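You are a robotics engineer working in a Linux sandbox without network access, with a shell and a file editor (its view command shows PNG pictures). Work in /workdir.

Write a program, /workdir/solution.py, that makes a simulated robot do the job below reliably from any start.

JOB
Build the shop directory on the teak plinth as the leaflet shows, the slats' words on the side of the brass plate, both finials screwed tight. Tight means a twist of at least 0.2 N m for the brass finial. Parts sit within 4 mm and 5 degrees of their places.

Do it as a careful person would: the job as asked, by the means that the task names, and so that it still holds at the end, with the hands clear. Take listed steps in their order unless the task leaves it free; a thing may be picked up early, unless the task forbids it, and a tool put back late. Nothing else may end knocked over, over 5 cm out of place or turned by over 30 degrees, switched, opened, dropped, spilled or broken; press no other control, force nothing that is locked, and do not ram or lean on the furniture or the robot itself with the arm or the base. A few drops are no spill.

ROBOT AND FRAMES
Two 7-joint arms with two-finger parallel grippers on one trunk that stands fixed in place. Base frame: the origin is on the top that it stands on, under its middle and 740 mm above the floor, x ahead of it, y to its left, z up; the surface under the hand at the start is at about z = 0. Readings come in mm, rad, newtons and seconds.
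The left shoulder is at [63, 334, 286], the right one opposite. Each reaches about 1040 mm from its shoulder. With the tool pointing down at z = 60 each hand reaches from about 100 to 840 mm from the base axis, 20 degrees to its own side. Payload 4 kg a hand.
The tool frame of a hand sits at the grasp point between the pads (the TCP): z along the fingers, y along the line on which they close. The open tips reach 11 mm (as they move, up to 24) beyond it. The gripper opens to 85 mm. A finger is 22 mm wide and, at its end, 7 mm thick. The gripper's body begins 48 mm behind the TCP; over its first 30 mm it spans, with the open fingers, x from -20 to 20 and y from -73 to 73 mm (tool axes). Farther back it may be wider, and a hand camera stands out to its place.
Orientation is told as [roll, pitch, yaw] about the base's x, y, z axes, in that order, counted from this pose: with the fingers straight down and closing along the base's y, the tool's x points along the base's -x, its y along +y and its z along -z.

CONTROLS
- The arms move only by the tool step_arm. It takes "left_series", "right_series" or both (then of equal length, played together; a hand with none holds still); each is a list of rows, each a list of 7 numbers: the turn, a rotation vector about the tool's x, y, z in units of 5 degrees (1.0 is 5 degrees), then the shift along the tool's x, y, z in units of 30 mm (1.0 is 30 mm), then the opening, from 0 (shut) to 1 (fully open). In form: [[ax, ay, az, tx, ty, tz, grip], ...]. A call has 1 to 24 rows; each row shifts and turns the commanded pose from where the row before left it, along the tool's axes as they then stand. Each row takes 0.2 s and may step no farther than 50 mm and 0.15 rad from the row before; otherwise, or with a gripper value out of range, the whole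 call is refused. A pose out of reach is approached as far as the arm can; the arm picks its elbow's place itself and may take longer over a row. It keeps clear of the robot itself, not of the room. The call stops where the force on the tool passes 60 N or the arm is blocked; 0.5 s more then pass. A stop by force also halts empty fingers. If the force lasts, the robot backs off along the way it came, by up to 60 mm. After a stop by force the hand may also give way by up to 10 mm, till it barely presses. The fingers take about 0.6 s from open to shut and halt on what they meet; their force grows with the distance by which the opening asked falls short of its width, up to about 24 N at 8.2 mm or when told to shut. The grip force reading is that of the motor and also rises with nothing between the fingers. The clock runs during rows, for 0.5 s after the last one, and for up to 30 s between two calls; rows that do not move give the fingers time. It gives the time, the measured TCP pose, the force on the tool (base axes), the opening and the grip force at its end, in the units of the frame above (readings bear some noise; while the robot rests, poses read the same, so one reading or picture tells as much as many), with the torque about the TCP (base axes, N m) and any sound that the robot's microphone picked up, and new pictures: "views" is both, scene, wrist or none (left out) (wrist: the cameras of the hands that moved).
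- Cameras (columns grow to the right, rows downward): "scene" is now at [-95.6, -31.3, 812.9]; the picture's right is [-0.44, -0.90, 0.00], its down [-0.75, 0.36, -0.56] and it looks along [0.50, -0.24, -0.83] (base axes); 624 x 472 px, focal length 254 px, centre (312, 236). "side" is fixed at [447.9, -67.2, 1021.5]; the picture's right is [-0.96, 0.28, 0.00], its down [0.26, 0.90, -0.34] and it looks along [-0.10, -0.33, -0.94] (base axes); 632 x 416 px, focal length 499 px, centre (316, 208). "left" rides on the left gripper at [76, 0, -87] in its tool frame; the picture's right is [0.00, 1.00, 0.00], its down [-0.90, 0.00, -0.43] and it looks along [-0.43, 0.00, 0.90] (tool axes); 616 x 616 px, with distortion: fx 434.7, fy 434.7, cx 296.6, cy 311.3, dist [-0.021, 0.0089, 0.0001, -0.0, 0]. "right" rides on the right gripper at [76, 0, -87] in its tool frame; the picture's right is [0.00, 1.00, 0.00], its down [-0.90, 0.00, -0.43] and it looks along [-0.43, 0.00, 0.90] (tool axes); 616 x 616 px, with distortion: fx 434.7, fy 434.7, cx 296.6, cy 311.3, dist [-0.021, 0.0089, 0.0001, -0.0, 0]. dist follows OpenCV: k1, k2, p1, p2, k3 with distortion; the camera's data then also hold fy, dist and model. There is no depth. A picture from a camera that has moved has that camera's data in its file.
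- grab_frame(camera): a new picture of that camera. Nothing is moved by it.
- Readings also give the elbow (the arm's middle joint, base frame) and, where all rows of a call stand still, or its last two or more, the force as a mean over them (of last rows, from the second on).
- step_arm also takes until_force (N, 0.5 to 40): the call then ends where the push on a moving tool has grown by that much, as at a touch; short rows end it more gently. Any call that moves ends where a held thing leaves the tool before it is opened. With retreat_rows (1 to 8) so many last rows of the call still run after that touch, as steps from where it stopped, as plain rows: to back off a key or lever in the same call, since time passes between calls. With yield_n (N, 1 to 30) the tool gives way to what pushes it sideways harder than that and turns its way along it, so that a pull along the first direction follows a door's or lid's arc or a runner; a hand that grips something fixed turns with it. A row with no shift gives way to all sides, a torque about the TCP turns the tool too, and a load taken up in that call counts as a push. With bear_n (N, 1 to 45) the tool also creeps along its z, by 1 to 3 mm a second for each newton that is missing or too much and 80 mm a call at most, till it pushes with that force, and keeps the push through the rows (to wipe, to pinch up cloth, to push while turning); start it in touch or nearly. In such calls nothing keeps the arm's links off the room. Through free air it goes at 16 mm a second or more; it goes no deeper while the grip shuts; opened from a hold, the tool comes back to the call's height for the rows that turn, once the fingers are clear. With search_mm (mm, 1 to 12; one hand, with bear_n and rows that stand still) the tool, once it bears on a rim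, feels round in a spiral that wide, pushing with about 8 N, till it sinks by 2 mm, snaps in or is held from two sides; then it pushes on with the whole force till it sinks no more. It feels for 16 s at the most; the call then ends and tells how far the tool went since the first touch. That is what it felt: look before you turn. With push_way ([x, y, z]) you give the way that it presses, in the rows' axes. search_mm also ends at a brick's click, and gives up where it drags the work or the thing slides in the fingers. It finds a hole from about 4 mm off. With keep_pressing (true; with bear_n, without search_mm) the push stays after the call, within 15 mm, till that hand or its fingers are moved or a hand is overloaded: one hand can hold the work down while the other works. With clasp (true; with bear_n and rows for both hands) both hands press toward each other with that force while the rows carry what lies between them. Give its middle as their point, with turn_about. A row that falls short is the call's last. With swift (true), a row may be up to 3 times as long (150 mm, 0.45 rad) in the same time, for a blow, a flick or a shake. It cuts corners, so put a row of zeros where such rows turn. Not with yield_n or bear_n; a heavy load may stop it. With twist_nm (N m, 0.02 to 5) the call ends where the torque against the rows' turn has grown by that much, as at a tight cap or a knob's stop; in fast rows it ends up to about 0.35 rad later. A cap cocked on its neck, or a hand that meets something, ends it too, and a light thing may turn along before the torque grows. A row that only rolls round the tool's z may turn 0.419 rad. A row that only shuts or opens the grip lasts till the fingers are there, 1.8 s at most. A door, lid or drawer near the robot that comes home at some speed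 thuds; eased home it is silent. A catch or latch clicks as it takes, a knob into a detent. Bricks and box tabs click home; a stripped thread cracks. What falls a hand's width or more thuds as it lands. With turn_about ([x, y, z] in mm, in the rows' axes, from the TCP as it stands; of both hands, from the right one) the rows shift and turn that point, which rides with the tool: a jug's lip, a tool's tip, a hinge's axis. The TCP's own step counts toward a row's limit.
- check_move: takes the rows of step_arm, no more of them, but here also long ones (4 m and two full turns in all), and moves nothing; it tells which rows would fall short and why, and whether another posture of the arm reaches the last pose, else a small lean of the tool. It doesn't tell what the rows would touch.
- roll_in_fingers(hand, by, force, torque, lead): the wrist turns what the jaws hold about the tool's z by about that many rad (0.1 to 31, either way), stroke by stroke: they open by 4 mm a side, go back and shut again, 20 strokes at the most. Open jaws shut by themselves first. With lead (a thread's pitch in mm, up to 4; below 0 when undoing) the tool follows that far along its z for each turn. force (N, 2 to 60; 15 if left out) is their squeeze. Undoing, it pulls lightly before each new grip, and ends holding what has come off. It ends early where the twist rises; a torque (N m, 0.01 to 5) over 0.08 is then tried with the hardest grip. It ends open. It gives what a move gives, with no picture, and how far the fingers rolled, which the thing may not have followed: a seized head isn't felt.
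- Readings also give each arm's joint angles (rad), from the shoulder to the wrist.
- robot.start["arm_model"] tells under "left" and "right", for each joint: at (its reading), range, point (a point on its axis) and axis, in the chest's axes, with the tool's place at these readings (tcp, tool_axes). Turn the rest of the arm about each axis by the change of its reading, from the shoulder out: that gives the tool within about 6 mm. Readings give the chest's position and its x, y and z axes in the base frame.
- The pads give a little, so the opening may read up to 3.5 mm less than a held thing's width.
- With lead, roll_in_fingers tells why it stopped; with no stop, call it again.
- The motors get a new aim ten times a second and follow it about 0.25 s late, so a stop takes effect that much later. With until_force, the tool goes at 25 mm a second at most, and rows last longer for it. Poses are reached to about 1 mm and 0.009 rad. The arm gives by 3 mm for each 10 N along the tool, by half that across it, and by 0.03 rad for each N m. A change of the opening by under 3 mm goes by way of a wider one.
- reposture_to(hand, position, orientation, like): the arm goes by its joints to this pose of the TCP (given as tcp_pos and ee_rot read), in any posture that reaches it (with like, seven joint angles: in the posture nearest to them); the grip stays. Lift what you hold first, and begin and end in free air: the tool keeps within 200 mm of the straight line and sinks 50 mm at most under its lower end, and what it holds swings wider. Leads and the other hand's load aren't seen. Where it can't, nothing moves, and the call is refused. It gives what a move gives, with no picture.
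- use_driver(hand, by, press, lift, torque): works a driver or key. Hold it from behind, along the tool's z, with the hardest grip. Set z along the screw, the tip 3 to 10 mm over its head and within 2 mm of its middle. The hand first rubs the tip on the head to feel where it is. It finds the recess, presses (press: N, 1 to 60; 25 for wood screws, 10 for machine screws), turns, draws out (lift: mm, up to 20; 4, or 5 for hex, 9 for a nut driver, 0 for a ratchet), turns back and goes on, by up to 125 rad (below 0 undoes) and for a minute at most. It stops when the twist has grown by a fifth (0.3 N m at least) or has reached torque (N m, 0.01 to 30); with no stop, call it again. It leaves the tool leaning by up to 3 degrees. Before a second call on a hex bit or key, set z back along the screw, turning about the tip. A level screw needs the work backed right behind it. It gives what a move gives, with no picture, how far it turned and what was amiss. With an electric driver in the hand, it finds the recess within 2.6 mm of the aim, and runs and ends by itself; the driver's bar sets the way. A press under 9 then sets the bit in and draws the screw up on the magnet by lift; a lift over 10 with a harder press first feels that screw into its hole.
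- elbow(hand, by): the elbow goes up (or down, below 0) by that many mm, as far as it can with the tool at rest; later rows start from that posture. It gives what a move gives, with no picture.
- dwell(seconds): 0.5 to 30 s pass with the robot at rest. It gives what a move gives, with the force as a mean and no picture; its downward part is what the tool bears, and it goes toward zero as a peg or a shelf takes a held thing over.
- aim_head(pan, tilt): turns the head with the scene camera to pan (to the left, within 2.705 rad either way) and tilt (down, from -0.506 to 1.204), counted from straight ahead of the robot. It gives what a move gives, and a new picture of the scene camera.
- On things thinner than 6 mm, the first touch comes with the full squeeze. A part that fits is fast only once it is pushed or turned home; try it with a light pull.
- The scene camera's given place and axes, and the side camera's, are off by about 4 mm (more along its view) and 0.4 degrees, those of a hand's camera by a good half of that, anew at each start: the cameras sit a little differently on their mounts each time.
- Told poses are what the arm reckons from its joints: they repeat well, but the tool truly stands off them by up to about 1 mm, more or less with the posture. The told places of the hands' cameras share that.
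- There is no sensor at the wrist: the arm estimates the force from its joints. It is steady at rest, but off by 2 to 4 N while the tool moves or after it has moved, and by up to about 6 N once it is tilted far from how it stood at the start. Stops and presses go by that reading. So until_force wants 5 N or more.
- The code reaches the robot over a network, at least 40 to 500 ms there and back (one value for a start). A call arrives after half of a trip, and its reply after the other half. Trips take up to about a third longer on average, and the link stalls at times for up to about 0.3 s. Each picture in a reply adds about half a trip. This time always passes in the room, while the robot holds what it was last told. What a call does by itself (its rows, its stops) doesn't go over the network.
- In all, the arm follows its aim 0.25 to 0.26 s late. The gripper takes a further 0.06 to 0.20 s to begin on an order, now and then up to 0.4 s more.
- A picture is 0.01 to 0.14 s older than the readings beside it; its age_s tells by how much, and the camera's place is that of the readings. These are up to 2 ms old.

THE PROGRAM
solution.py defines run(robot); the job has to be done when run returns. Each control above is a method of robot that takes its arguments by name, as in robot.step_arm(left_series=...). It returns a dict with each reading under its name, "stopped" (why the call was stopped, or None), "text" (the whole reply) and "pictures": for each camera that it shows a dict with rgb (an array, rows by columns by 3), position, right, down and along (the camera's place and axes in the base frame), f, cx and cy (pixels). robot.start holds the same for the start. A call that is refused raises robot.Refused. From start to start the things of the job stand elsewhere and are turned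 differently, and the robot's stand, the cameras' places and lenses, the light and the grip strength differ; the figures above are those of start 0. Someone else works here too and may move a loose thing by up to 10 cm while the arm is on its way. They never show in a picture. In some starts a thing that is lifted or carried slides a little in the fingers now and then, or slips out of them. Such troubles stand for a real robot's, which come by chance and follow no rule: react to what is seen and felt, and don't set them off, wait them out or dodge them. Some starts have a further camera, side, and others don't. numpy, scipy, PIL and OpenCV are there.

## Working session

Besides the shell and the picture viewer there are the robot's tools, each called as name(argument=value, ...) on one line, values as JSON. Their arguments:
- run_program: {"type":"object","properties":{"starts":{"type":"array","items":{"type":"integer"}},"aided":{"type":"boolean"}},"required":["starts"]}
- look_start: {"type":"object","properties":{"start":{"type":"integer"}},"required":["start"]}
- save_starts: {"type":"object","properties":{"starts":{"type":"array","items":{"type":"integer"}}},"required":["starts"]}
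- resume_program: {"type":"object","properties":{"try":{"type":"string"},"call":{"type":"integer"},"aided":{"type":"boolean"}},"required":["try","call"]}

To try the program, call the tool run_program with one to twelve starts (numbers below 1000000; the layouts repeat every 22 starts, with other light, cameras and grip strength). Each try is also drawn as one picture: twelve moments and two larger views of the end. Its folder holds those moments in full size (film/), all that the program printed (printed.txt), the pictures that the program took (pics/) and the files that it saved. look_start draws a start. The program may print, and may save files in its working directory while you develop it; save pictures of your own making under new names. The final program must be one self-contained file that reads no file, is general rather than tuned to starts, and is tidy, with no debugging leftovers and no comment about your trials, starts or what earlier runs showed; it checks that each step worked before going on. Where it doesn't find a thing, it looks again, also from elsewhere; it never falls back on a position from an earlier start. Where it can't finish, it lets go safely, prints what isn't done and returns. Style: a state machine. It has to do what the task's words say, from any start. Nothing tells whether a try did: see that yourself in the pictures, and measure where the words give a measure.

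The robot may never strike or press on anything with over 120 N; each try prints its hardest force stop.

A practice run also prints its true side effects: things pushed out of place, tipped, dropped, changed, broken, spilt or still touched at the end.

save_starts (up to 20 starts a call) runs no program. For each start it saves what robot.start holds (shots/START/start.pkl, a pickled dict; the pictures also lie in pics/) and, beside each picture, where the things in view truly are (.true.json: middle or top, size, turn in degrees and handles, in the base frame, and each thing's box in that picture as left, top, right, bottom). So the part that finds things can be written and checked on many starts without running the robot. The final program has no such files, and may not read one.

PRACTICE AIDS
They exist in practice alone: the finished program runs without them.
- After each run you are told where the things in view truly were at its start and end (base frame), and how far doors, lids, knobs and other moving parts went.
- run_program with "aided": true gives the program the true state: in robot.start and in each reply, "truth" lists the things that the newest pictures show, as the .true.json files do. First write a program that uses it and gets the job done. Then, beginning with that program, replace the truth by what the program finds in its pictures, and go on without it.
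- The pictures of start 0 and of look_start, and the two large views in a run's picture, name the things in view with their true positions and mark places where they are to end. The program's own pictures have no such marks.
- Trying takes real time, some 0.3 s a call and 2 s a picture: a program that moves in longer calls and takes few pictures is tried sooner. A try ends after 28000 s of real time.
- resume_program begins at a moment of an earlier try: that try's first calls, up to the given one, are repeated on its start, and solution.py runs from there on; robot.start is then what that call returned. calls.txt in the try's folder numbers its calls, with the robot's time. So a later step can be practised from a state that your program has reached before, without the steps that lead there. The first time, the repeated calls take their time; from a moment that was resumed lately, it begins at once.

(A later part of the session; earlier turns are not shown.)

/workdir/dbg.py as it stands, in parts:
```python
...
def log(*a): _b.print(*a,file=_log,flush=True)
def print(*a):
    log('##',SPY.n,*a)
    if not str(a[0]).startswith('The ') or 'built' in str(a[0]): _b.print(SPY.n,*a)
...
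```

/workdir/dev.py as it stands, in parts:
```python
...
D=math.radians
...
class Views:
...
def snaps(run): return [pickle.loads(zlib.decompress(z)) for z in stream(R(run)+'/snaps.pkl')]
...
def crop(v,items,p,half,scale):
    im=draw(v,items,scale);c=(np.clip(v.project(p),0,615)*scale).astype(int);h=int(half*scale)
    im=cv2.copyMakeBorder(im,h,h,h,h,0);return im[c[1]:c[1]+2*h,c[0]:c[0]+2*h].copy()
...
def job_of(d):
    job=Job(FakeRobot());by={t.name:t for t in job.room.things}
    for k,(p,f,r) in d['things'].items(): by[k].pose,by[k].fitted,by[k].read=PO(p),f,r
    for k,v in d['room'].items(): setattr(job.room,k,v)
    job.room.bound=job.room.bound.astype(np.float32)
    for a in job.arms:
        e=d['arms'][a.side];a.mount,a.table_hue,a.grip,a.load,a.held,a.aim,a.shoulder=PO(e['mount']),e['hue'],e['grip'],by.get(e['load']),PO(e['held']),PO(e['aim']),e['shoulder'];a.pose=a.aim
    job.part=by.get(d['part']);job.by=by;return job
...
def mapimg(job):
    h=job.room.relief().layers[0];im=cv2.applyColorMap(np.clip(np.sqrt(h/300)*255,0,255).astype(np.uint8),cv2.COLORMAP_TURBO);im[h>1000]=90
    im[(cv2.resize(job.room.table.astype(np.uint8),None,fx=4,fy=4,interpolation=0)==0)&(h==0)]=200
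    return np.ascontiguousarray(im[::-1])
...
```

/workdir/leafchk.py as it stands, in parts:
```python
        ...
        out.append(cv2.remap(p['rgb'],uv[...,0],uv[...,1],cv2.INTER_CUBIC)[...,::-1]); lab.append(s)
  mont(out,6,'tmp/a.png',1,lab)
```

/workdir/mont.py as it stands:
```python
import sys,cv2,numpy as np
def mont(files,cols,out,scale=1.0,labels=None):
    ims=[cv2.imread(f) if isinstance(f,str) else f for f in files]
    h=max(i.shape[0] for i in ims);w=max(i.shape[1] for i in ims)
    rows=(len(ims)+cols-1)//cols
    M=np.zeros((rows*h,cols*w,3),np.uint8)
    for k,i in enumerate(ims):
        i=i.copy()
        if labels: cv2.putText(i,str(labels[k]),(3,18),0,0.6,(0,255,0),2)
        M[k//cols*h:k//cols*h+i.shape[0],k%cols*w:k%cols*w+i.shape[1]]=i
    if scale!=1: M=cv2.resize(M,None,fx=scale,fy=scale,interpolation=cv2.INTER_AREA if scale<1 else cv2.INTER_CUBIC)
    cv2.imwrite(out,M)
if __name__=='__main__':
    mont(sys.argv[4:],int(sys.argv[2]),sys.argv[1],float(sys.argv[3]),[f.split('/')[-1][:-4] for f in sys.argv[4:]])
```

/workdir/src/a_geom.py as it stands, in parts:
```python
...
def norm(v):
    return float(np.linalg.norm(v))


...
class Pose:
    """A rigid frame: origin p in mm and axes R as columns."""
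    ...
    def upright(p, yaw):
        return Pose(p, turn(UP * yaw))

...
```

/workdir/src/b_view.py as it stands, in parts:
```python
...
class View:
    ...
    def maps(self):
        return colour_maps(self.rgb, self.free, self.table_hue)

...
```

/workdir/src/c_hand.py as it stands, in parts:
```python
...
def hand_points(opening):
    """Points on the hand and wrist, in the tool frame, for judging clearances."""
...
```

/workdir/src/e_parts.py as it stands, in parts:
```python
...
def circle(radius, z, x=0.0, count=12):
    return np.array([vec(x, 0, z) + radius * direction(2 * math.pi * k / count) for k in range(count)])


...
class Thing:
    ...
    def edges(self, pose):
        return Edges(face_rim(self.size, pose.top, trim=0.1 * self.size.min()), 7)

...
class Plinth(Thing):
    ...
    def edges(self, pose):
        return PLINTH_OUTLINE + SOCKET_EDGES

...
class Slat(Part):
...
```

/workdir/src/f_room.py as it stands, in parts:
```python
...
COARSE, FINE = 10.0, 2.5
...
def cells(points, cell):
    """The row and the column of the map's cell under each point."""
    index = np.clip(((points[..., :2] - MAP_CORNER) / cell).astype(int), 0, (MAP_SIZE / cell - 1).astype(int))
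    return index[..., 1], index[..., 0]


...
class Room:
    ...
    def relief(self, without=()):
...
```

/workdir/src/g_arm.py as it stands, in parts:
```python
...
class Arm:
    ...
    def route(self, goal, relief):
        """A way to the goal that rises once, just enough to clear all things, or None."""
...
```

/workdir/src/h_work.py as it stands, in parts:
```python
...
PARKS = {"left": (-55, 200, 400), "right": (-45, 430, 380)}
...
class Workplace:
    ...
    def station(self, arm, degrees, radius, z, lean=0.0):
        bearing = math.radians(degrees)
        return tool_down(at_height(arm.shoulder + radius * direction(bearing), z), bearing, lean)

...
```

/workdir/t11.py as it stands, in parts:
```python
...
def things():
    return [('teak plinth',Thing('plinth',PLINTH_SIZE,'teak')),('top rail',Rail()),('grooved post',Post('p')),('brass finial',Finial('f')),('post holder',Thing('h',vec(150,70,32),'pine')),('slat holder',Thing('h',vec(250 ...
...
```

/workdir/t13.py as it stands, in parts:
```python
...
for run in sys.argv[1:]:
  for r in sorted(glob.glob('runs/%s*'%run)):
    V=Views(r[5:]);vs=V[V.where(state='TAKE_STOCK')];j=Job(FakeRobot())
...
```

run_program(starts=[5,0], aided=true)

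```text
start 5: the program ran to its end; ended at 618 s after 410 calls; force stops 0; side effects: none; picture: runs/018_start5/film.png
truly, at the start (base frame, mm): teak plinth middle [381.0, -387.0, 20.0], turned -60.0 degrees; top rail middle [415.0, -685.0, 7.0], turned -61.0 degrees; grooved post middle [658.0, -468.0, 112.0], turned -44.0 degrees; grooved post middle [716.0, -523.0, 112.0], turned -44.0 degrees; name slat middle [86.0, -116.0, 21.0], turned -39.0 degrees; name slat middle [33.0, -182.0, 21.0], turned -39.0 degrees; name slat middle [165.0, -18.0, 21.0], turned -39.0 degrees; name slat middle [113.0, -84.0, 21.0], turned -39.0 degrees; name slat middle [60.0, -149.0, 21.0], turned -39.0 degrees; name slat middle [139.0, -51.0, 21.0], turned -39.0 degrees; brass finial middle [537.0, -533.0, 12.0], turned -42.0 degrees; brass finial middle [504.0, -587.0, 12.0], turned -24.0 degrees; directory leaflet middle [530.0, -165.0, 133.0], turned -47.0 degrees; post holder middle [687.0, -495.0, 16.0], turned -44.0 degrees
truly, at the end (base frame, mm): teak plinth middle [381.0, -387.0, 20.0], turned -60.0 degrees; top rail middle [415.0, -685.0, 7.0], turned -61.0 degrees; grooved post middle [342.0, -318.0, 115.0], turned -60.0 degrees; grooved post middle [421.0, -455.0, 115.0], turned 120.0 degrees; name slat middle [381.0, -386.0, 52.0], turned -60.0 degrees; name slat middle [37.0, -175.0, 21.0], turned -39.0 degrees; name slat middle [171.0, -13.0, 21.0], turned -40.0 degrees; name slat middle [117.0, -78.0, 21.0], turned -39.0 degrees; name slat middle [64.0, -143.0, 21.0], turned -39.0 degrees; name slat middle [144.0, -45.0, 21.0], turned -40.0 degrees; brass finial middle [537.0, -533.0, 12.0], turned -42.0 degrees; brass finial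 middle [504.0, -587.0, 12.0], turned -24.0 degrees; slat holder middle [104.0, -94.0, 9.0], turned -40.0 degrees; fixings packet middle [-202.0, 39.0, 8.0], turned -37.0 degrees; touch-up tin middle [-124.0, 117.0, 8.0], turned -45.0 degrees
116 Trouble: no hand can get at the blue slat.
136 Trouble: no hand can get at the blue slat.
212 Trouble: no hand can get at the blue slat.
249 Trouble: no hand can get at the yellow slat.
275 Trouble: no hand can get at the yellow slat.
301 Trouble: no hand can get at the yellow slat.
327 Trouble: no hand can get at the yellow slat.
353 Trouble: no hand can get at the yellow slat.
381 Trouble: no hand can get at the yellow slat.
404 Trouble: the left arm finds no way to [179. 170. 400.].
406 Trouble: the left arm finds no way to [179. 170. 400.].
408 Trouble: the left arm finds no way to [179. 170. 400.].
410 Trouble while leaving: the left arm finds no way to [179. 170. 400.].
410 Not done: yellow slat, green slat, white slat, red slat, black slat, top rail, first finial, second finial.

start 0: the program ran to its end; ended at 629 s after 386 calls; force stops 0; side effects: none; picture: runs/018_start0/film.png
truly, at the start (base frame, mm): teak plinth middle [333.0, -377.0, 20.0], turned -39.0 degrees; top rail middle [400.0, -630.0, 7.0], turned -25.0 degrees; grooved post middle [605.0, -411.0, 112.0], turned -43.0 degrees; grooved post middle [664.0, -465.0, 112.0], turned -43.0 degrees; name slat middle [112.0, -148.0, 21.0], turned -43.0 degrees; name slat middle [55.0, -210.0, 21.0], turned -43.0 degrees; name slat middle [198.0, -56.0, 21.0], turned -43.0 degrees; name slat middle [141.0, -117.0, 21.0], turned -43.0 degrees; name slat middle [83.0, -179.0, 21.0], turned -43.0 degrees; name slat middle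 [169.0, -87.0, 21.0], turned -43.0 degrees; brass finial middle [483.0, -588.0, 12.0], turned -13.0 degrees; brass finial middle [639.0, -593.0, 12.0], turned -47.0 degrees; directory leaflet middle [648.0, -187.0, 133.0], turned -43.0 degrees; post holder middle [634.0, -438.0, 16.0], turned -43.0 degrees
truly, at the end (base frame, mm): teak plinth middle [333.0, -377.0, 20.0], turned -39.0 degrees; top rail middle [400.0, -630.0, 7.0], turned -25.0 degrees; grooved post middle [273.0, -326.0, 115.0], turned -39.0 degrees; grooved post middle [395.0, -427.0, 115.0], turned 141.0 degrees; name slat middle [335.0, -182.0, 13.0], turned -90.0 degrees; name slat middle [53.0, -211.0, 21.0], turned -43.0 degrees; name slat middle [196.0, -57.0, 21.0], turned -43.0 degrees; name slat middle [139.0, -119.0, 21.0], turned -43.0 degrees; name slat middle [82.0, -181.0, 21.0], turned -43.0 degrees; name slat middle [168.0, -88.0, 21.0], turned -43.0 degrees; brass finial middle [483.0, -588.0, 12.0], turned -13.0 degrees; brass finial middle [639.0, -593.0, 12.0], turned -47.0 degrees; reflective tape roll middle [269.0, 241.0, 13.0], turned -45.0 degrees
248 Trouble: the blue slat slipped out of the fingers.
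386 Not done: blue slat, yellow slat, green slat, white slat, red slat, black slat, top rail, first finial, second finial.
```

```bash
cd /workdir; cat > lg.sh <<'E'
# usage: lg.sh RUN FROM_CALL TO_CALL
python - "$@" <<'P'
import sys,re,glob
f=sorted(glob.glob('runs/%s*'%sys.argv[1]))[0];a,b=int(sys.argv[2]),int(sys.argv[3]);n=0;no=0
for l in open(f+'/log.txt'):
    m=re.match(r'== \w+ call (\d+)',l)
    if m: n=int(m.group(1))
    if a<=n<b:
        if l.startswith('   no '):
            no+=1
            if no>1: continue
            l=re.sub(r'nothing was moved|would fall short','',l)
        else:
            if no>1: print('   (%d no)'%no)
            no=0
        if l.startswith('   STOP') and 'changed by as much' in l or l.startswith('== CHOOSE'): continue
        print(l.rstrip()[:175])
P
E
sh lg.sh 018_start5 30 260
```

```text
== LOCATE call 30 t=52 cpu=9 first post
   view 8 call 33 right [ 650.6 -454.3  260. ] lean6 roll-53
   view 9 call 36 right [ 645.  -476.2  260.7] lean6 roll53
  fit first post [ 657.9 -467.5  100.3] y-44.4 t0.0 +z like 0.64 from [ 655.9 -466.8  100. ] y42.8 t0.0 +z TRUE grooved post d[ -0.1   0.5 -11.7] y-44.0 t0
== PLAN call 36 t=62 cpu=9 first post
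== FIT call 37 t=62 cpu=9 first post
  pick right first post grasp [ 0.  0. 80.] lean0
   view 10 call 40 right [ 658.1 -468.2  240.4] lean0 roll58
   push 43 [ 658.2 -467.4  180.2] short -0.1 F [-0.3  1.2  1.3]
  picked 45 22.0
   view 11 call 49 right [ 331.  -323.8  235. ] lean0 roll27
   view 12 call 51 right [ 337.5 -320.   235.1] lean0 roll27
   view 13 call 53 right [ 343.  -316.7  234.7] lean0 roll26
   load share 0.82 d [-0.1 -1.3 -2.1] [0.1 0.  0.1]
   plinth [ 380.4 -386.9   18.9] y-60.2 t0.0 +z
   push 55 [ 342.9 -317.4  207.7] short 0.2 F [-2.2  1.6 -0.9]
   push 56 [ 342.6 -317.3  184. ] short 5.1 F [0.3 1.1 1.2]
== LOCATE call 58 t=95 cpu=10 first post
   view 14 call 62 right [ 333.  -306.9  262. ] lean6 roll-52
   view 15 call 65 right [ 333.5 -330.9  262.2] lean6 roll52
  fit first post [ 341.8 -318.2  103.6] y-60.3 t0.0 +z like 0.72 from [ 341.1 -318.4  101.8] y-60.2 t0.0 +z TRUE grooved post d[ -0.2  -0.2 -11.4] y-60.0 t0
## 65 The first post is in place.
== LOCATE call 65 t=106 cpu=10 second post
   view 16 call 69 right [ 704.  -497.6  255.8] lean5 roll-59
   view 17 call 72 right [ 691.8 -539.9  255.7] lean5 roll59
  fit second post [ 715.3 -523.1  101.2] y-44.3 t0.0 +z like 0.71 from [ 713.4 -523.1  100. ] y42.2 t0.0 +z TRUE grooved post d[ -0.7  -0.1 -10.8] y-44.0 t0
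== PLAN call 72 t=119 cpu=11 second post
== FIT call 73 t=119 cpu=11 second post
  pick right second post grasp [ 0.  0. 80.] lean0
   view 18 call 77 right [ 715.1 -523.4  239.4] lean0 roll-118
   push 80 [ 715.4 -523.8  180.9] short -0.3 F [-0.9  2.1  1.8]
  picked 82 22.0
   view 19 call 87 right [ 408.9 -460.9  235.5] lean0 roll50
   view 20 call 89 right [ 415.7 -457.8  234.9] lean0 roll49
   view 21 call 91 right [ 421.7 -454.2  234. ] lean0 roll48
   load share 0.81 d [ 0.   1.1 -2.6] [-0.3 -0.2  0. ]
   plinth [ 380.4 -386.6   19.2] y-60.2 t0.0 +z
   push 93 [ 421.1 -454.   207.8] short -0.5 F [-0.2  1.3 -0.7]
   push 94 [ 421.9 -454.   184.2] short 4.5 F [-1.1  0.9  1.4]
== LOCATE call 96 t=162 cpu=11 second post
   view 22 call 100 right [ 415.6 -441.   262.3] lean6 roll-53
   view 23 call 103 right [ 407.6 -463.2  262.1] lean6 roll52
  fit second post [ 420.5 -454.7  103.3] y119.7 t0.0 +z like 0.77 from [ 419.7 -455.1  102.1] y119.8 t0.0 +z TRUE grooved post d[ -0.5   0.3 -11.7] y120.0 t0
## 103 The second post is in place.
== LOCATE call 103 t=173 cpu=12 blue slat
   view 24 call 108 left [  33.5 -134.4  160.5] lean17 roll-60
   no 109 left hand : row 10, 11 (row 10: the arm would meet the other arm; short by 7.0 mm and 0.122 rad; no clear posture reaches the last pose from here; it does
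   (3 no)
   view 25 call 114 left [  83.2 -143.   167.9] lean6 roll-6
  fit blue slat [  88.9 -113.5   23.1] y-38.1 t27.6 +z like 0.85 from [  85.1 -118.6   21. ] y-38.7 t0.0 +z TRUE name slat d[2.9 2.5 2.1] y-39.0 t0
== PLAN call 114 t=187 cpu=12 blue slat
== REGRASP call 116 t=192 cpu=12 blue slat
## 116 Trouble: no hand can get at the blue slat.
== RECOVER call 116 t=192 cpu=12 blue slat
== FIND_PLINTH call 116 t=192 cpu=12 blue slat
   view 26 call 119 right [ 319.6 -421.5  234.2] lean9 roll-123
   view 27 call 123 right [ 448.9 -375.   234.1] lean9 roll14
  fit plinth [ 381.  -387.2   19.2] y-60.1 t0.0 +z like 0.58 from [ 380.4 -386.6   19.2] y-60.2 t0.0 +z TRUE teak plinth d[-0.  -0.2 -0.8] y-60.0 t0
== LOCATE call 123 t=205 cpu=13 blue slat
   view 28 call 128 left [  38.  -129.1  162.3] lean18 roll-60
   no 129 left hand : row 10, 11 (row 10: the arm would meet the other arm; short by 5.0 mm and 0.07 rad; no clear posture reaches the last pose from here; it does
   (3 no)
   view 29 call 134 left [  87.4 -137.4  169.9] lean6 roll-7
  fit blue slat [  88.7 -113.5   21.9] y-38.8 t23.9 +z like 0.83 from [  88.9 -113.5   23.1] y-38.1 t27.6 +z TRUE name slat d[2.7 2.5 0.9] y-39.0 t0
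== PLAN call 134 t=219 cpu=14 blue slat
== REGRASP call 136 t=223 cpu=14 blue slat
## 136 Trouble: no hand can get at the blue slat.
== RECOVER call 136 t=223 cpu=14 blue slat
== FIND_PLINTH call 136 t=223 cpu=14 blue slat
   view 30 call 139 right [ 320.8 -421.6  234.6] lean9 roll-123
   view 31 call 143 right [ 449.7 -374.6  235.3] lean9 roll14
  fit plinth [ 380.5 -386.2   19.2] y-60.1 t0.0 +z like 0.57 from [ 381.  -387.2   19.2] y-60.1 t0.0 +z TRUE teak plinth d[-0.5  0.8 -0.8] y-60.0 t0
== LOCATE call 143 t=237 cpu=14 blue slat
   view 32 call 148 left [  37.9 -128.2  160.3] lean18 roll-60
   no 149 left hand : row 8, 9, 10, 11 (row 8: the arm would meet the other arm; short by 4.0 mm and 0.07 rad; no clear posture reaches the last pose from here; it
   (3 no)
   view 33 call 154 left [  87.2 -138.2  168. ] lean6 roll-7
  fit blue slat [  90.5 -115.2   23.6] y-36.3 t28.3 +z like 0.82 from [  88.7 -113.5   21.9] y-38.8 t23.9 +z TRUE name slat d[4.5 0.8 2.6] y-39.0 t0
== PLAN call 154 t=251 cpu=15 blue slat
== REGRASP call 156 t=255 cpu=15 blue slat
  pick left blue slat grasp [-44.5  -0.   23.8] lean28
   view 34 call 161 left [  32.3 -120.3  100.8] lean28 roll63
   push 164 [ 49.5 -99.1  49. ] short 0.4 F [-1.  -2.3  2.7]
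  picked 166 6.5
  put left [ 275. -155.   13.] y-22.5 t0.0 +z lean6
   push 169 [ 234.1 -138.8   45.7] short 9.9 F [-0.2 -0.9  0.6]
== LOCATE call 171 t=281 cpu=15 blue slat
   view 35 call 177 right [ 221.7 -148.3  152.3] lean17 roll102
   view 36 call 181 right [ 292.1 -243.3  201.9] lean17 roll-78
  fit blue slat [ 271.4 -155.2   13. ] y-23.0 t0.0 +z like 0.58 from [ 275. -155.   13.] y-22.5 t0.0 +z TRUE name slat d[ 0.4 -0.2  0. ] y-23.0 t0
   read blue slat False [ 271.4 -155.2   13. ] y-23.0 t0.0 +z
== PLAN call 181 t=304 cpu=16 blue slat
   view 37 call 185 right [ 267.4 -230.8  168. ] lean20 roll-92
   read blue slat True [ 271. -154.   13.] y-22.8 t0.0 +z
== PLAN call 185 t=308 cpu=16 blue slat
== FIT call 186 t=308 cpu=16 blue slat
  pick right blue slat grasp [-36.   0.  23.] lean0
   view 38 call 190 right [ 238.3 -139.9   96.7] lean0 roll109
   push 193 [ 238.4 -141.5   36.1] short 0.1 F [-0.5  1.8  0.5]
  picked 195 6.1
   view 39 call 198 right [ 362.9 -355.3  263.9] lean0 roll124
   load share 0.95 d [-0.2 -0.1  0.8] [-0.  -0.5 -0.1]
   push 201 [ 363.5 -356.6  211.8] short 0.3 F [-0.3  2.  -0.2]
   push 202 [ 363.1 -355.9  111.6] short -0.4 F [-0.1 -0.2  0.5]
== LOCATE call 204 t=354 cpu=16 blue slat
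   view 40 call 209 right [ 336.6 -416.2  190.6] lean17 roll-110
   view 41 call 212 right [ 415.5 -525.2  309.6] lean18 roll-39
  fit blue slat [ 383.5 -388.6   51.4] y-60.2 t0.0 +z like 0.63 from [ 380.5 -386.2   51.7] y-60.1 t0.0 +z TRUE name slat d[ 2.5 -2.6 -0.6] y-60.0 t0
== PLAN call 212 t=372 cpu=17 blue slat
== REGRASP call 212 t=372 cpu=17 blue slat
## 212 Trouble: no hand can get at the blue slat.
== RECOVER call 212 t=372 cpu=17 blue slat
== FIND_PLINTH call 212 t=372 cpu=17 blue slat
   view 42 call 215 right [ 320.3 -421.   234.1] lean9 roll-123
   view 43 call 219 right [ 449.4 -373.7  234.1] lean9 roll14
  fit plinth [ 381.2 -386.5   19.2] y-59.8 t0.0 +z like 0.53 from [ 380.5 -386.2   19.2] y-60.1 t0.0 +z TRUE teak plinth d[ 0.2  0.5 -0.8] y-60.0 t0
== LOCATE call 219 t=385 cpu=17 blue slat
   view 44 call 223 right [ 340.7 -419.2  189.8] lean17 roll-110
   view 45 call 228 right [ 363.4 -374.8  198. ] lean6 roll148
  fit blue slat [ 379.2 -384.4   53.5] y-60.2 t0.0 +z like 0.61 from [ 383.5 -388.6   51.4] y-60.2 t0.0 +z TRUE name slat d[-1.8  1.6  1.5] y-60.0 t0
## 228 The blue slat is in place.
== LOCATE call 228 t=407 cpu=18 yellow slat
   view 46 call 235 left [  -9.9 -215.2  158.8] lean18 roll-40
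   no 236 left hand : row 3, 4, 5, 6, 7, 8, 9, 10, 11 (row 3: the arm would meet the other arm; short by 6.0 mm and 0.105 rad; no clear posture reaches the last pos
   (12 no)
  fit yellow slat [  44.5 -168.    20.4] y138.3 t37.4 +z like 0.87 from [  33.1 -185.6   21. ] y-39.5 t0.0 +z TRUE name slat d[ 7.5  7.  -0.6] y-39.0 t0
== PLAN call 247 t=422 cpu=19 yellow slat
== REGRASP call 249 t=431 cpu=19 yellow slat
## 249 Trouble: no hand can get at the yellow slat.
== RECOVER call 249 t=431 cpu=19 yellow slat
== FIND_PLINTH call 249 t=431 cpu=19 yellow slat
   view 47 call 252 right [ 320.1 -421.4  235.2] lean9 roll-122
   view 48 call 256 right [ 448.9 -374.1  234.3] lean9 roll15
  fit plinth [ 381.4 -386.7   19.2] y-59.4 t0.0 +z like 0.54 from [ 381.2 -386.5   19.2] y-59.8 t0.0 +z TRUE teak plinth d[ 0.4  0.3 -0.8] y-60.0 t0
== LOCATE call 256 t=444 cpu=19 yellow slat
   view 49 call 261 left [  -7.2 -163.2  157.3] lean18 roll-75
   no 262 left hand : row 9, 10, 11, 12 (row 9: the arm would meet the other arm; short by 9.0 mm and 0.157 rad; no clear posture reaches the last pose from here; i
   (12 no)
  fit yellow slat [  38.9 -176.7   19.3] y-39.6 t0.0 +z like 0.53 from [  44.5 -168.    20.4] y-41.7 t37.4 +z TRUE name slat d[ 1.9 -1.7 -1.7] y-39.0 t0
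```

```bash
cd /workdir && for r in 017_start5 018_start5 018_start0; do ls -l --time-style=full-iso runs/$r runs/$r/pics | awk '{print $7,$9}' | grep -v '^ ' | sort | sed -n '1,3p;$p' | cut -c1-8,19- | tr '\n' ' '; echo; done; nproc; cut -d' ' -f4 runs/018_start5/calls.txt | sort | uniq -c; sh lg.sh 018_start0 100 390
```

```text
00:00:00 000_left.json 00:00:00 000_left.png 00:00:00 000_right.json 13:16:29 film 
00:00:00 000_left.json 00:00:00 000_left.png 00:00:00 000_right.json 13:47:09 film 
00:00:00 000_left.json 00:00:00 000_left.png 00:00:00 000_right.json 13:47:27 film 
2
    188 check_move
     66 grab_frame
    156 step_arm
== LOCATE call 109 t=153 cpu=12 second post
   view 25 call 113 right [ 390.5 -412.9  262.8] lean6 roll-52
   view 26 call 116 right [ 384.2 -435.7  263.1] lean6 roll52
  fit second post [ 395.1 -426.6  103.6] y141.3 t0.0 +z like 0.72 from [ 395.1 -426.3  101.9] y140.9 t0.0 +z TRUE grooved post d[  0.1   0.4 -11.4] y141.0 t0
## 116 The second post is in place.
== LOCATE call 116 t=162 cpu=12 blue slat
   view 27 call 121 left [  58.9 -165.7  160.6] lean17 roll-67
   no 122 left hand : row 6, 7, 8, 9, 10, 11 (row 6: the arm would meet the other arm; short by 5.0 mm and 0.122 rad; no clear posture reaches the last pose from he
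   (8 no)
   view 28 call 132 left [ 152.  -185.9  160.1] lean18 roll35
  fit blue slat [ 111.  -149.7   21.1] y-42.7 t0.0 +z like 0.59 from [ 110.2 -152.9   21. ] y-43.6 t0.0 +z TRUE name slat d[-1.  -1.7  0.1] y-43.0 t0
== PLAN call 132 t=177 cpu=13 blue slat
== REGRASP call 134 t=180 cpu=13 blue slat
  pick left blue slat grasp [ 0.   0.  20.6] lean0
   view 29 call 139 left [ 111.1 -149.8  102.3] lean0 roll42
   push 142 [ 110.3 -149.5   42.2] short 0.5 F [0.2 0.1 2.3]
  picked 144 6.0
  put left [ 335. -185.   13.] y-67.5 t0.0 +z lean0
   push 147 [ 334.9 -184.9   34. ] short 1.4 F [-0.2 -0.9  2.9]
== LOCATE call 149 t=203 cpu=13 blue slat
   view 30 call 155 right [ 283.2 -174.1  151.2] lean18 roll115
   view 31 call 160 right [ 285.5 -260.9  201.1] lean18 roll-122
  fit blue slat [ 339.4 -184.7   16.5] y-61.7 t29.1 +z like 0.83 from [ 335. -185.   13.] y-67.5 t0.0 +z TRUE name slat d[4.4 1.3 3.5] y-68.0 t0
   read blue slat False [ 339.4 -184.7   16.5] y-61.7 t29.1 +z
== PLAN call 160 t=229 cpu=14 blue slat
== REGRASP call 160 t=229 cpu=14 blue slat
  pick right blue slat grasp [-17.7   0.   16.1] lean46
   no 163 right hand : row 7, 8 (row 7: the arm would meet the robot's body; short by 30.0 mm and 0.332 rad; another posture of the arm reaches the last pose)
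   view 32 call 169 right [ 290.4 -149.4   75.1] lean46 roll33
   push 172 [ 324.9 -174.5   33. ] short 0.2 F [-0.1  1.3 -1.5]
  picked 174 6.0
  put right [ 335. -185.   13.] y-90.0 t0.0 +z lean48
   push 177 [ 335.4 -167.9   32.6] short 4.5 F [ 0.2  1.6 -1.4]
== LOCATE call 179 t=258 cpu=14 blue slat
   view 33 call 183 right [ 292.1 -155.3  151.9] lean17 roll90
   view 34 call 187 right [ 281.6 -258.6  201.3] lean18 roll-125
  fit blue slat [ 340.2 -186.7   15.5] y-87.1 t27.4 +z like 0.84 from [ 335. -185.   13.] y-90.0 t0.0 +z TRUE name slat d[ 4.2 -1.7  2.5] y-90.0 t0
   read blue slat False [ 340.2 -186.7   15.5] y-87.1 t27.4 +z
== PLAN call 187 t=274 cpu=15 blue slat
== REGRASP call 187 t=274 cpu=15 blue slat
  pick right blue slat grasp [-10.2   0.   21.7] lean33
   view 35 call 193 right [ 304.4 -158.1   85.7] lean33 roll22
   push 196 [ 330.1 -178.7   35.9] short 0.2 F [ 1.1  0.9 -1.6]
  picked 198 6.0
  put right [ 335. -185.   13.] y-90.0 t0.0 +z lean25
   push 201 [ 335.2 -174.3   37.4] short 3.7 F [-1.4 -0.1  7.9]
== LOCATE call 203 t=302 cpu=15 blue slat
   view 36 call 207 right [ 291.9 -155.8  151.4] lean17 roll90
   view 37 call 211 right [ 282.9 -258.4  202.4] lean18 roll-125
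  fit blue slat [ 340.5 -183.    12.9] y-86.9 t23.3 +z like 0.78 from [ 335. -185.   13.] y-90.0 t0.0 +z TRUE name slat d[ 5.5 -1.  -0.1] y-90.0 t0
   read blue slat False [ 340.5 -183.    12.9] y-86.9 t23.3 +z
== PLAN call 211 t=317 cpu=15 blue slat
== REGRASP call 211 t=317 cpu=15 blue slat
  pick right blue slat grasp [-10.2   0.   21.7] lean30
   view 38 call 217 right [ 309.9 -154.9   85.5] lean30 roll27
   push 220 [ 331.7 -175.9   33.9] short -0.1 F [-0.3  1.3 -2. ]
  picked 222 6.0
  put right [ 335. -185.   13.] y-90.0 t0.0 +z lean25
   push 225 [ 335.5 -175.2   34.9] short 1.2 F [ 0.6 -0.2  2. ]
== LOCATE call 227 t=343 cpu=16 blue slat
   view 39 call 231 right [ 291.6 -155.4  151.6] lean18 roll89
   view 40 call 235 right [ 282.1 -258.6  201.3] lean17 roll-125
  fit blue slat [ 341.  -184.3   13.1] y-86.1 t22.4 +z like 0.76 from [ 335. -185.   13.] y-90.0 t0.0 +z TRUE name slat d[ 5.  -1.3  0.1] y-90.0 t0
   read blue slat False [ 341.  -184.3   13.1] y-86.1 t22.4 +z
== PLAN call 235 t=358 cpu=16 blue slat
== REGRASP call 235 t=358 cpu=16 blue slat
  pick right blue slat grasp [-10.5   0.   21.5] lean29
   view 41 call 241 right [ 310.2 -156.6   86.9] lean29 roll28
   push 244 [ 332.5 -176.4   34.2] short 0.2 F [ 0.1  1.6 -1.4]
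  picked 246 6.0
  put right [ 335. -185.   13.] y-90.0 t0.0 +z lean26
## 248 Trouble: the blue slat slipped out of the fingers.
== RECOVER call 248 t=379 cpu=17 blue slat
== FIND_PLINTH call 248 t=379 cpu=17 blue slat
   view 42 call 253 right [ 289.9 -430.1  234. ] lean9 roll-96
   view 43 call 257 right [ 377.1 -321.7  234.7] lean9 roll43
  fit plinth [ 333.4 -377.    19. ] y-39.2 t0.0 +z like 0.57 from [ 333.8 -376.4   19. ] y-39.1 t0.0 +z TRUE teak plinth d[ 0.4  0.  -1. ] y-39.0 t0
== LOCATE call 257 t=398 cpu=17 blue slat
   view 44 call 260 right [ 291.7 -154.8  153.9] lean17 roll90
   view 45 call 264 right [ 282.6 -259.1  204.2] lean17 roll-126
  fit blue slat [ 338.8 -184.7   18.1] y-86.2 t27.5 +z like 0.86 from [ 335.1 -185.2   15. ] y-90.0 t0.0 +z TRUE name slat d[2.8 0.3 5.1] y-88.0 t0
== PLAN call 264 t=413 cpu=18 blue slat
== REGRASP call 264 t=413 cpu=18 blue slat
  pick right blue slat grasp [-8.   0.  18.3] lean33
   view 46 call 270 right [ 302.8 -158.9   84.4] lean34 roll24
   push 273 [ 329.4 -178.8   34.4] short -0.2 F [ 0.6  2.6 -1.5]
  picked 275 6.0
  put right [ 335. -185.   13.] y-90.0 t0.0 +z lean24
   push 278 [ 335.3 -176.1   34.7] short 4.4 F [-0.6  0.2  9.6]
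== LOCATE call 280 t=441 cpu=18 blue slat
   view 47 call 284 right [ 291.3 -155.4  151.9] lean17 roll90
   view 48 call 288 right [ 282.1 -259.3  201.3] lean17 roll-126
  fit blue slat [ 339.3 -184.4   15. ] y-88.7 t22.8 +z like 0.78 from [ 335. -185.   13.] y-90.0 t0.0 +z TRUE name slat d[ 4.3 -0.4  2. ] y-90.0 t0
   read blue slat False [ 339.3 -184.4   15. ] y-88.7 t22.8 +z
== PLAN call 288 t=456 cpu=18 blue slat
== REGRASP call 288 t=456 cpu=18 blue slat
  pick right blue slat grasp [-7.5  0.  18.5] lean30
   view 49 call 294 right [ 309.6 -157.3   84. ] lean30 roll26
   push 297 [ 331.9 -177.7   32.4] short 0.1 F [-0.3  0.5 -2.7]
  picked 299 6.0
  put right [ 335. -185.   13.] y-90.0 t0.0 +z lean22
   push 302 [ 335.1 -177.5   32.3] short 1.8 F [ 0.7 -0.8  2.6]
== LOCATE call 304 t=483 cpu=19 blue slat
   view 50 call 308 right [ 291.8 -155.1  151.8] lean17 roll89
   view 51 call 312 right [ 282.2 -258.7  201.8] lean17 roll-127
  fit blue slat [ 339.3 -186.5   14.6] y-86.1 t23.7 +z like 0.78 from [ 335. -185.   13.] y-90.0 t0.0 +z TRUE name slat d[ 4.3 -2.5  1.6] y-90.0 t0
   read blue slat False [ 339.3 -186.5   14.6] y-86.1 t23.7 +z
== PLAN call 312 t=498 cpu=19 blue slat
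== REGRASP call 312 t=498 cpu=19 blue slat
  pick right blue slat grasp [-10.6   0.   21.5] lean30
   view 52 call 318 right [ 308.  -158.5   87. ] lean30 roll27
   push 321 [ 329.5 -179.    34.9] short -0.2 F [ 1.5  0.5 -2. ]
  picked 323 6.0
  put right [ 335. -185.   13.] y-90.0 t0.0 +z lean26
   push 326 [ 335.2 -174.6   35. ] short 1.5 F [-0.1  0.3  2.9]
== LOCATE call 328 t=524 cpu=20 blue slat
   view 53 call 332 right [ 291.4 -155.5  151.8] lean17 roll90
   view 54 call 336 right [ 281.5 -258.5  201.6] lean18 roll-125
  fit blue slat [ 339.2 -182.8   15.1] y-87.2 t23.2 +z like 0.77 from [ 335. -185.   13.] y-90.0 t0.0 +z TRUE name slat d[ 4.2 -0.8  2.1] y-90.0 t0
   read blue slat False [ 339.2 -182.8   15.1] y-87.2 t23.2 +z
== PLAN call 336 t=540 cpu=20 blue slat
== REGRASP call 336 t=540 cpu=20 blue slat
  pick right blue slat grasp [-8.4  0.  18.1] lean30
   view 55 call 342 right [ 309.1 -155.8   84.5] lean30 roll27
   push 345 [ 331.7 -176.2   32.7] short 0.3 F [ 0.4  0.4 -1.7]
  picked 347 6.0
  put right [ 335. -185.   13.] y-90.0 t0.0 +z lean25
   push 350 [ 335.6 -176.6   31.6] short 1.5 F [ 0.  -1.2  3.4]
== LOCATE call 352 t=567 cpu=20 blue slat
   view 56 call 356 right [ 291.5 -155.3  151.4] lean17 roll90
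   view 57 call 360 right [ 281.8 -258.4  200.7] lean17 roll-126
  fit blue slat [ 340.1 -185.6   14.3] y-87.6 t23.3 +z like 0.79 from [ 335. -185.   13.] y-90.0 t0.0 +z TRUE name slat d[ 4.1 -2.6  1.3] y-90.0 t0
   read blue slat False [ 340.1 -185.6   14.3] y-87.6 t23.3 +z
== PLAN call 360 t=582 cpu=21 blue slat
== REGRASP call 360 t=582 cpu=21 blue slat
  pick right blue slat grasp [-9.8  0.  21.9] lean30
   view 58 call 366 right [ 308.5 -157.    86.7] lean30 roll27
   push 369 [ 331.5 -177.7   35.9] short 0.7 F [-0.7  0.5 -1.7]
  picked 371 6.0
  put right [ 335. -185.   13.] y-90.0 t0.0 +z lean24
   push 374 [ 335.5 -175.2   35.4] short 1.5 F [-1.  -0.9  3.5]
== LOCATE call 376 t=608 cpu=21 blue slat
   view 59 call 380 right [ 291.5 -155.2  151.8] lean17 roll89
   view 60 call 384 right [ 281.8 -258.4  201.8] lean18 roll-126
  fit blue slat [ 340.9 -182.8   12.3] y-87.1 t22.3 +z like 0.74 from [ 335. -185.   13.] y-90.0 t0.0 +z TRUE name slat d[ 5.9 -0.8 -0.7] y-90.0 t0
   read blue slat False [ 340.9 -182.8   12.3] y-87.1 t22.3 +z
== PLAN call 384 t=624 cpu=22 blue slat
== REGRASP call 384 t=624 cpu=22 blue slat
== LEAVE call 384 t=624 cpu=22 blue slat
## 386 Not done: blue slat, yellow slat, green slat, white slat, red slat, black slat, top rail, first finial, second finial.
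END call 386 t 629.0 cpu 21.823058154
```

```bash
cd /workdir
python - <<'E'
from dev import *
ims=[];ms=[]
for run,ids,name in [('018_start0',[30,31,33,34],'blue'),('018_start5',[24,25,46,40],'blue')]:
    V=Views(run)
    for v in V[ids]:
        nm=v.x['part'];P=v.things[nm]
        t=min([t for t in v.x['truth'] if 'name slat' in t['name']],key=lambda t:norm(np.array(t['centre'])-P.p))
        T=Pose.upright(t['centre'],D(t['yaw']))
        ims.append(crop(v,[(Slat('blue').edges(T),T)],T.p,150,1.5))
        w=copy.copy(v);w.rgb=np.dstack([v.maps[nm.split()[0]]*255]*3);ms.append(crop(w,[],T.p,150,1.5))
mont(ims[:4]+ms[:4]+ims[4:]+ms[4:],4,'tmp/a.png',0.9)
E
```

```text
(no output)
```

View /workdir/tmp/a.png

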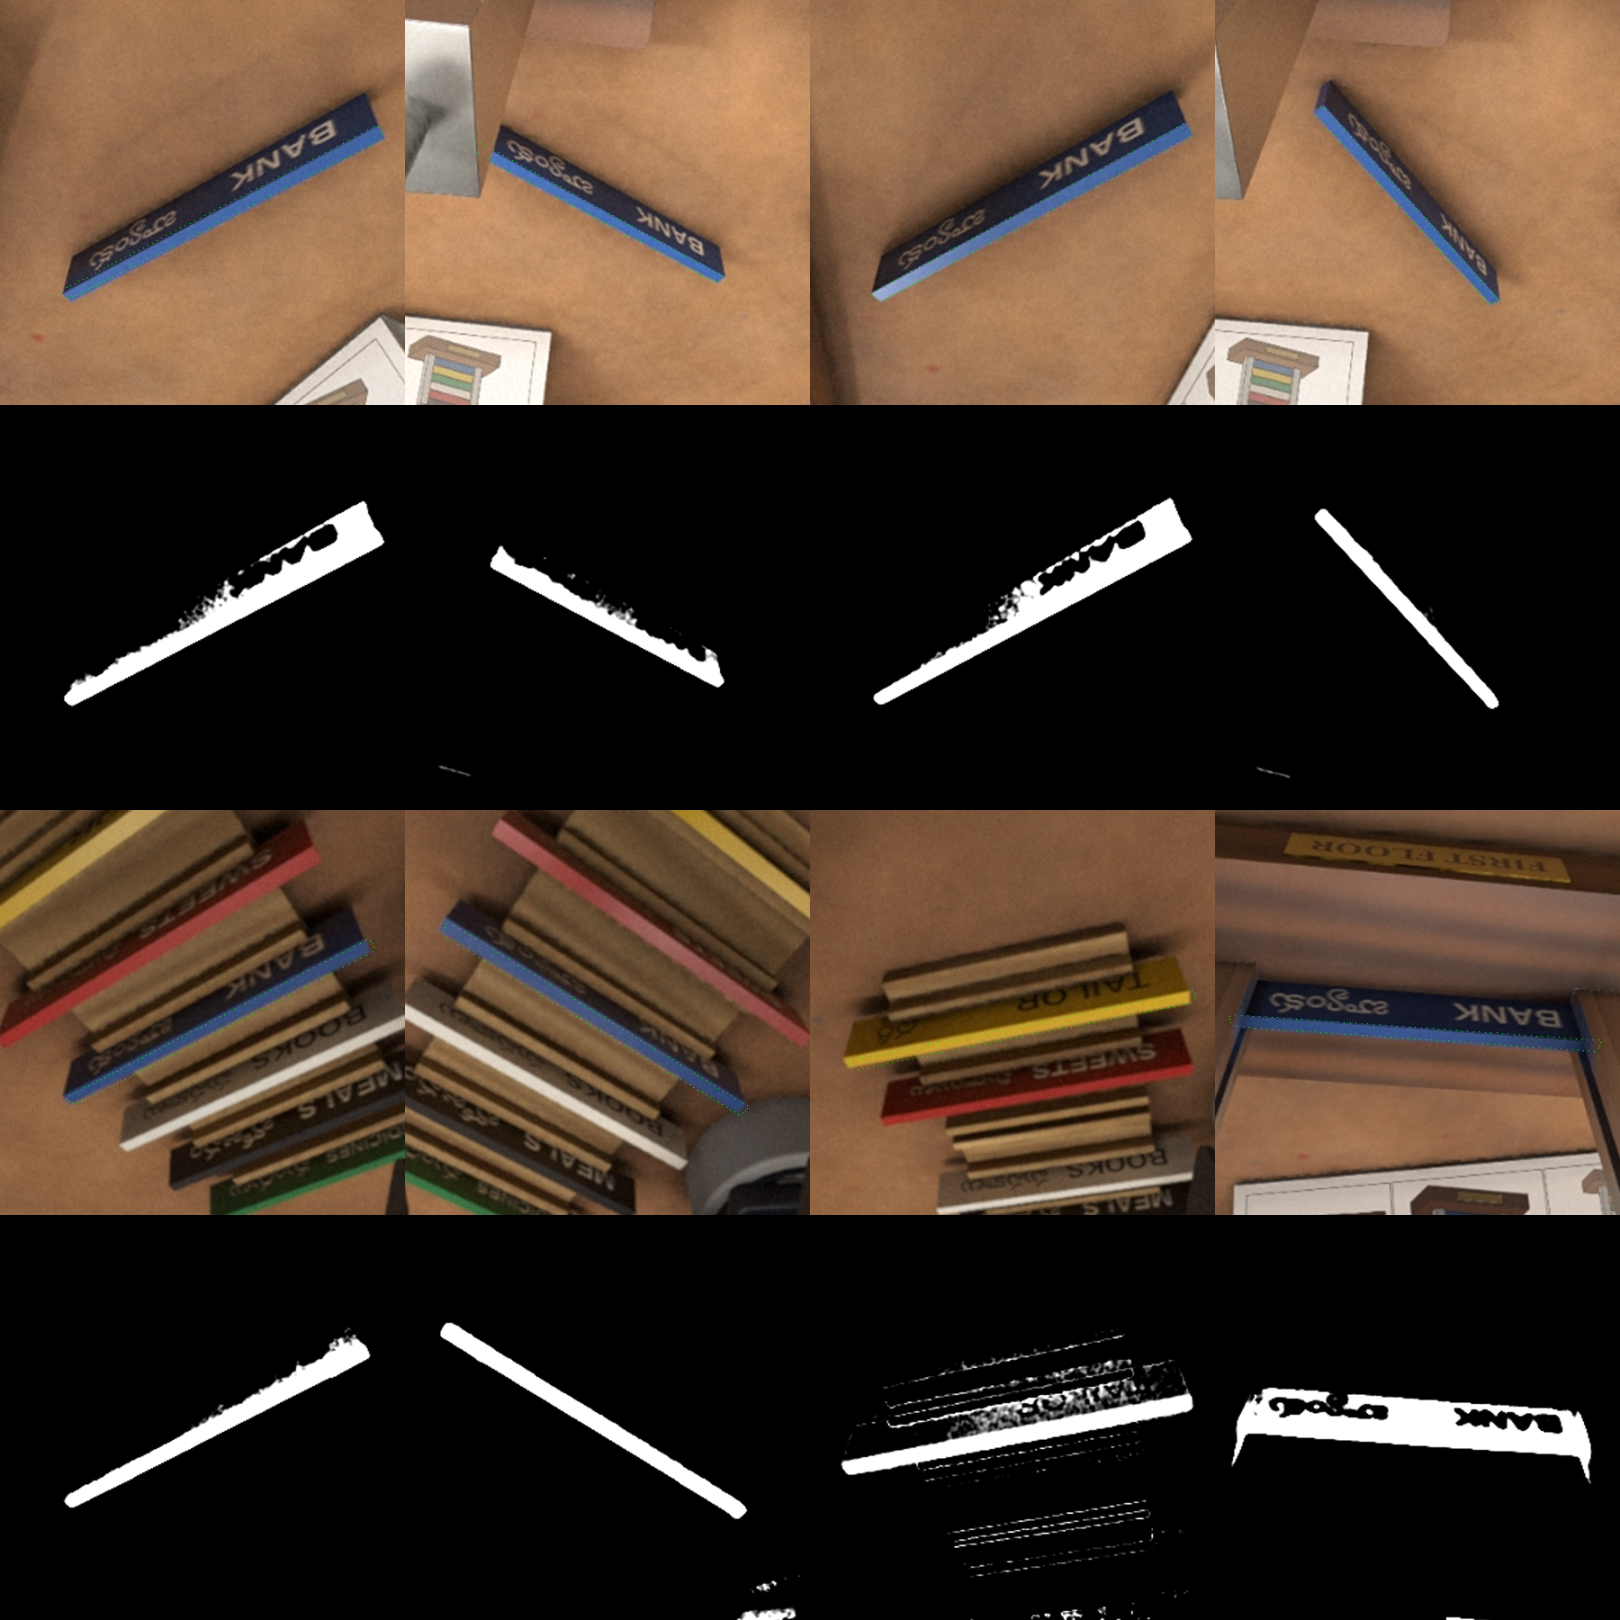

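```bash
cd /workdir && sh lg.sh 018_start5 380 420 | cut -c1-260; grep -n "^   no 40[0-9]" runs/018_start5/log.txt | cut -c1-250
```

```text
== RECOVER call 381 t=586 cpu=25 yellow slat
== FIND_PLINTH call 381 t=586 cpu=25 yellow slat
   view 62 call 384 right [ 320.1 -421.6  235.1] lean9 roll-123
   view 63 call 388 right [ 448.9 -374.8  234.5] lean9 roll14
  fit plinth [ 381.2 -386.2   19.2] y-59.7 t0.0 +z like 0.54 from [ 380.6 -387.    19.2] y-60.1 t0.0 +z TRUE teak plinth d[ 0.2  0.8 -0.8] y-60.0 t0
== LOCATE call 388 t=600 cpu=25 yellow slat
   view 64 call 393 left [ -11.9 -168.8  167. ] lean18 roll-75
   no 394 left hand : row 9, 10, 11, 12 (row 9: the arm would meet the other arm; short by 8.0 mm and 0.14 rad; no clear posture reaches the last pose from here; it
   (6 no)
   view 65 call 402 left [  28.8 -193.2  174.6] lean7 roll-22
  fit yellow slat [  37.8 -177.    21.1] y-39.7 t0.0 +z like 0.52 from [  40.6 -173.5   28.8] y-36.1 t40.7 +z TRUE name slat d[ 0.8 -2.   0.1] y-39.0 t0
== PLAN call 402 t=615 cpu=26 yellow slat
   no 403 left hand : row 2 (row 2: the arm would meet the other arm; short by 52.0 mm and 0.105 rad; another posture of the arm reaches the last pose)
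   (2 no)
## 404 Trouble: the left arm finds no way to [179. 170. 400.].
== RECOVER call 404 t=615 cpu=26 yellow slat
== FIND_PLINTH call 404 t=615 cpu=26 yellow slat
   no 405 left hand : row 2 (row 2: the arm would meet the other arm; short by 52.0 mm and 0.105 rad; another posture of the arm reaches the last pose)
   (2 no)
## 406 Trouble: the left arm finds no way to [179. 170. 400.].
== RECOVER call 406 t=615 cpu=26 yellow slat
== FIND_PLINTH call 406 t=615 cpu=26 yellow slat
   no 407 left hand : row 2 (row 2: the arm would meet the other arm; short by 52.0 mm and 0.105 rad; another posture of the arm reaches the last pose)
   (2 no)
## 408 Trouble: the left arm finds no way to [179. 170. 400.].
== LEAVE call 408 t=615 cpu=26 yellow slat
   no 409 left hand : row 2 (row 2: the arm would meet the other arm; short by 52.0 mm and 0.105 rad; another posture of the arm reaches the last pose)
   (2 no)
## 410 Trouble while leaving: the left arm finds no way to [179. 170. 400.].
## 410 Not done: yellow slat, green slat, white slat, red slat, black slat, top rail, first finial, second finial.
END call 410 t 615.0 cpu 26.181932364
318:   no 403 left hand would fall short: row 2 (row 2: the arm would meet the other arm; short by 52.0 mm and 0.105 rad; another posture of the arm reaches the last pose)
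319:   no 404 left hand would fall short: row 2 (row 2: the arm would meet the other arm; short by 52.0 mm and 0.105 rad; another posture of the arm reaches the last pose)
323:   no 405 left hand would fall short: row 2 (row 2: the arm would meet the other arm; short by 52.0 mm and 0.105 rad; another posture of the arm reaches the last pose)
324:   no 406 left hand would fall short: row 2 (row 2: the arm would meet the other arm; short by 52.0 mm and 0.105 rad; another posture of the arm reaches the last pose)
328:   no 407 left hand would fall short: row 2 (row 2: the arm would meet the other arm; short by 52.0 mm and 0.105 rad; another posture of the arm reaches the last pose)
329:   no 408 left hand would fall short: row 2 (row 2: the arm would meet the other arm; short by 52.0 mm and 0.105 rad; another posture of the arm reaches the last pose)
332:   no 409 left hand would fall short: row 2 (row 2: the arm would meet the other arm; short by 52.0 mm and 0.105 rad; another posture of the arm reaches the last pose)
```

```bash
cd /workdir && python - <<'E'
from dev import *
ims=[]
for run in ['018_start5','018_start0']:
    S=snaps(run);j=job_of(S[-1] if run[-1]=='5' else S[6]);im=mapimg(j)
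    if run[-1]=='5':
        a=j.left;a.opening=85;r=a.route(j.station(a,*PARKS['left']),j.room.relief());print(np.array([p.p for p in r[::3]]).T)
        for q in a.aim@hand_points(85):
            rr,c=cells(q,FINE);cv2.circle(im,(int(c),im.shape[0]-int(rr)),1,(255,255,255),-1)
    ims.append(im)
mont(ims,2,'tmp/a.png',1.2)
E
```

```text
[[  28.8    47.     72.24   94.98  115.18  132.8   147.84  160.3   170.16  177.45  182.2   184.44  184.22  181.58  178.52]
 [-193.2  -177.44 -152.74 -126.94 -100.21  -72.74  -44.71  -16.3    12.31   40.94   69.42   97.57  125.23  152.22  169.77]
 [ 174.6   185.87  202.78  219.68  236.59  253.49  270.4   287.3   304.21  321.11  338.02  354.92  371.82  388.73  400.  ]]
```

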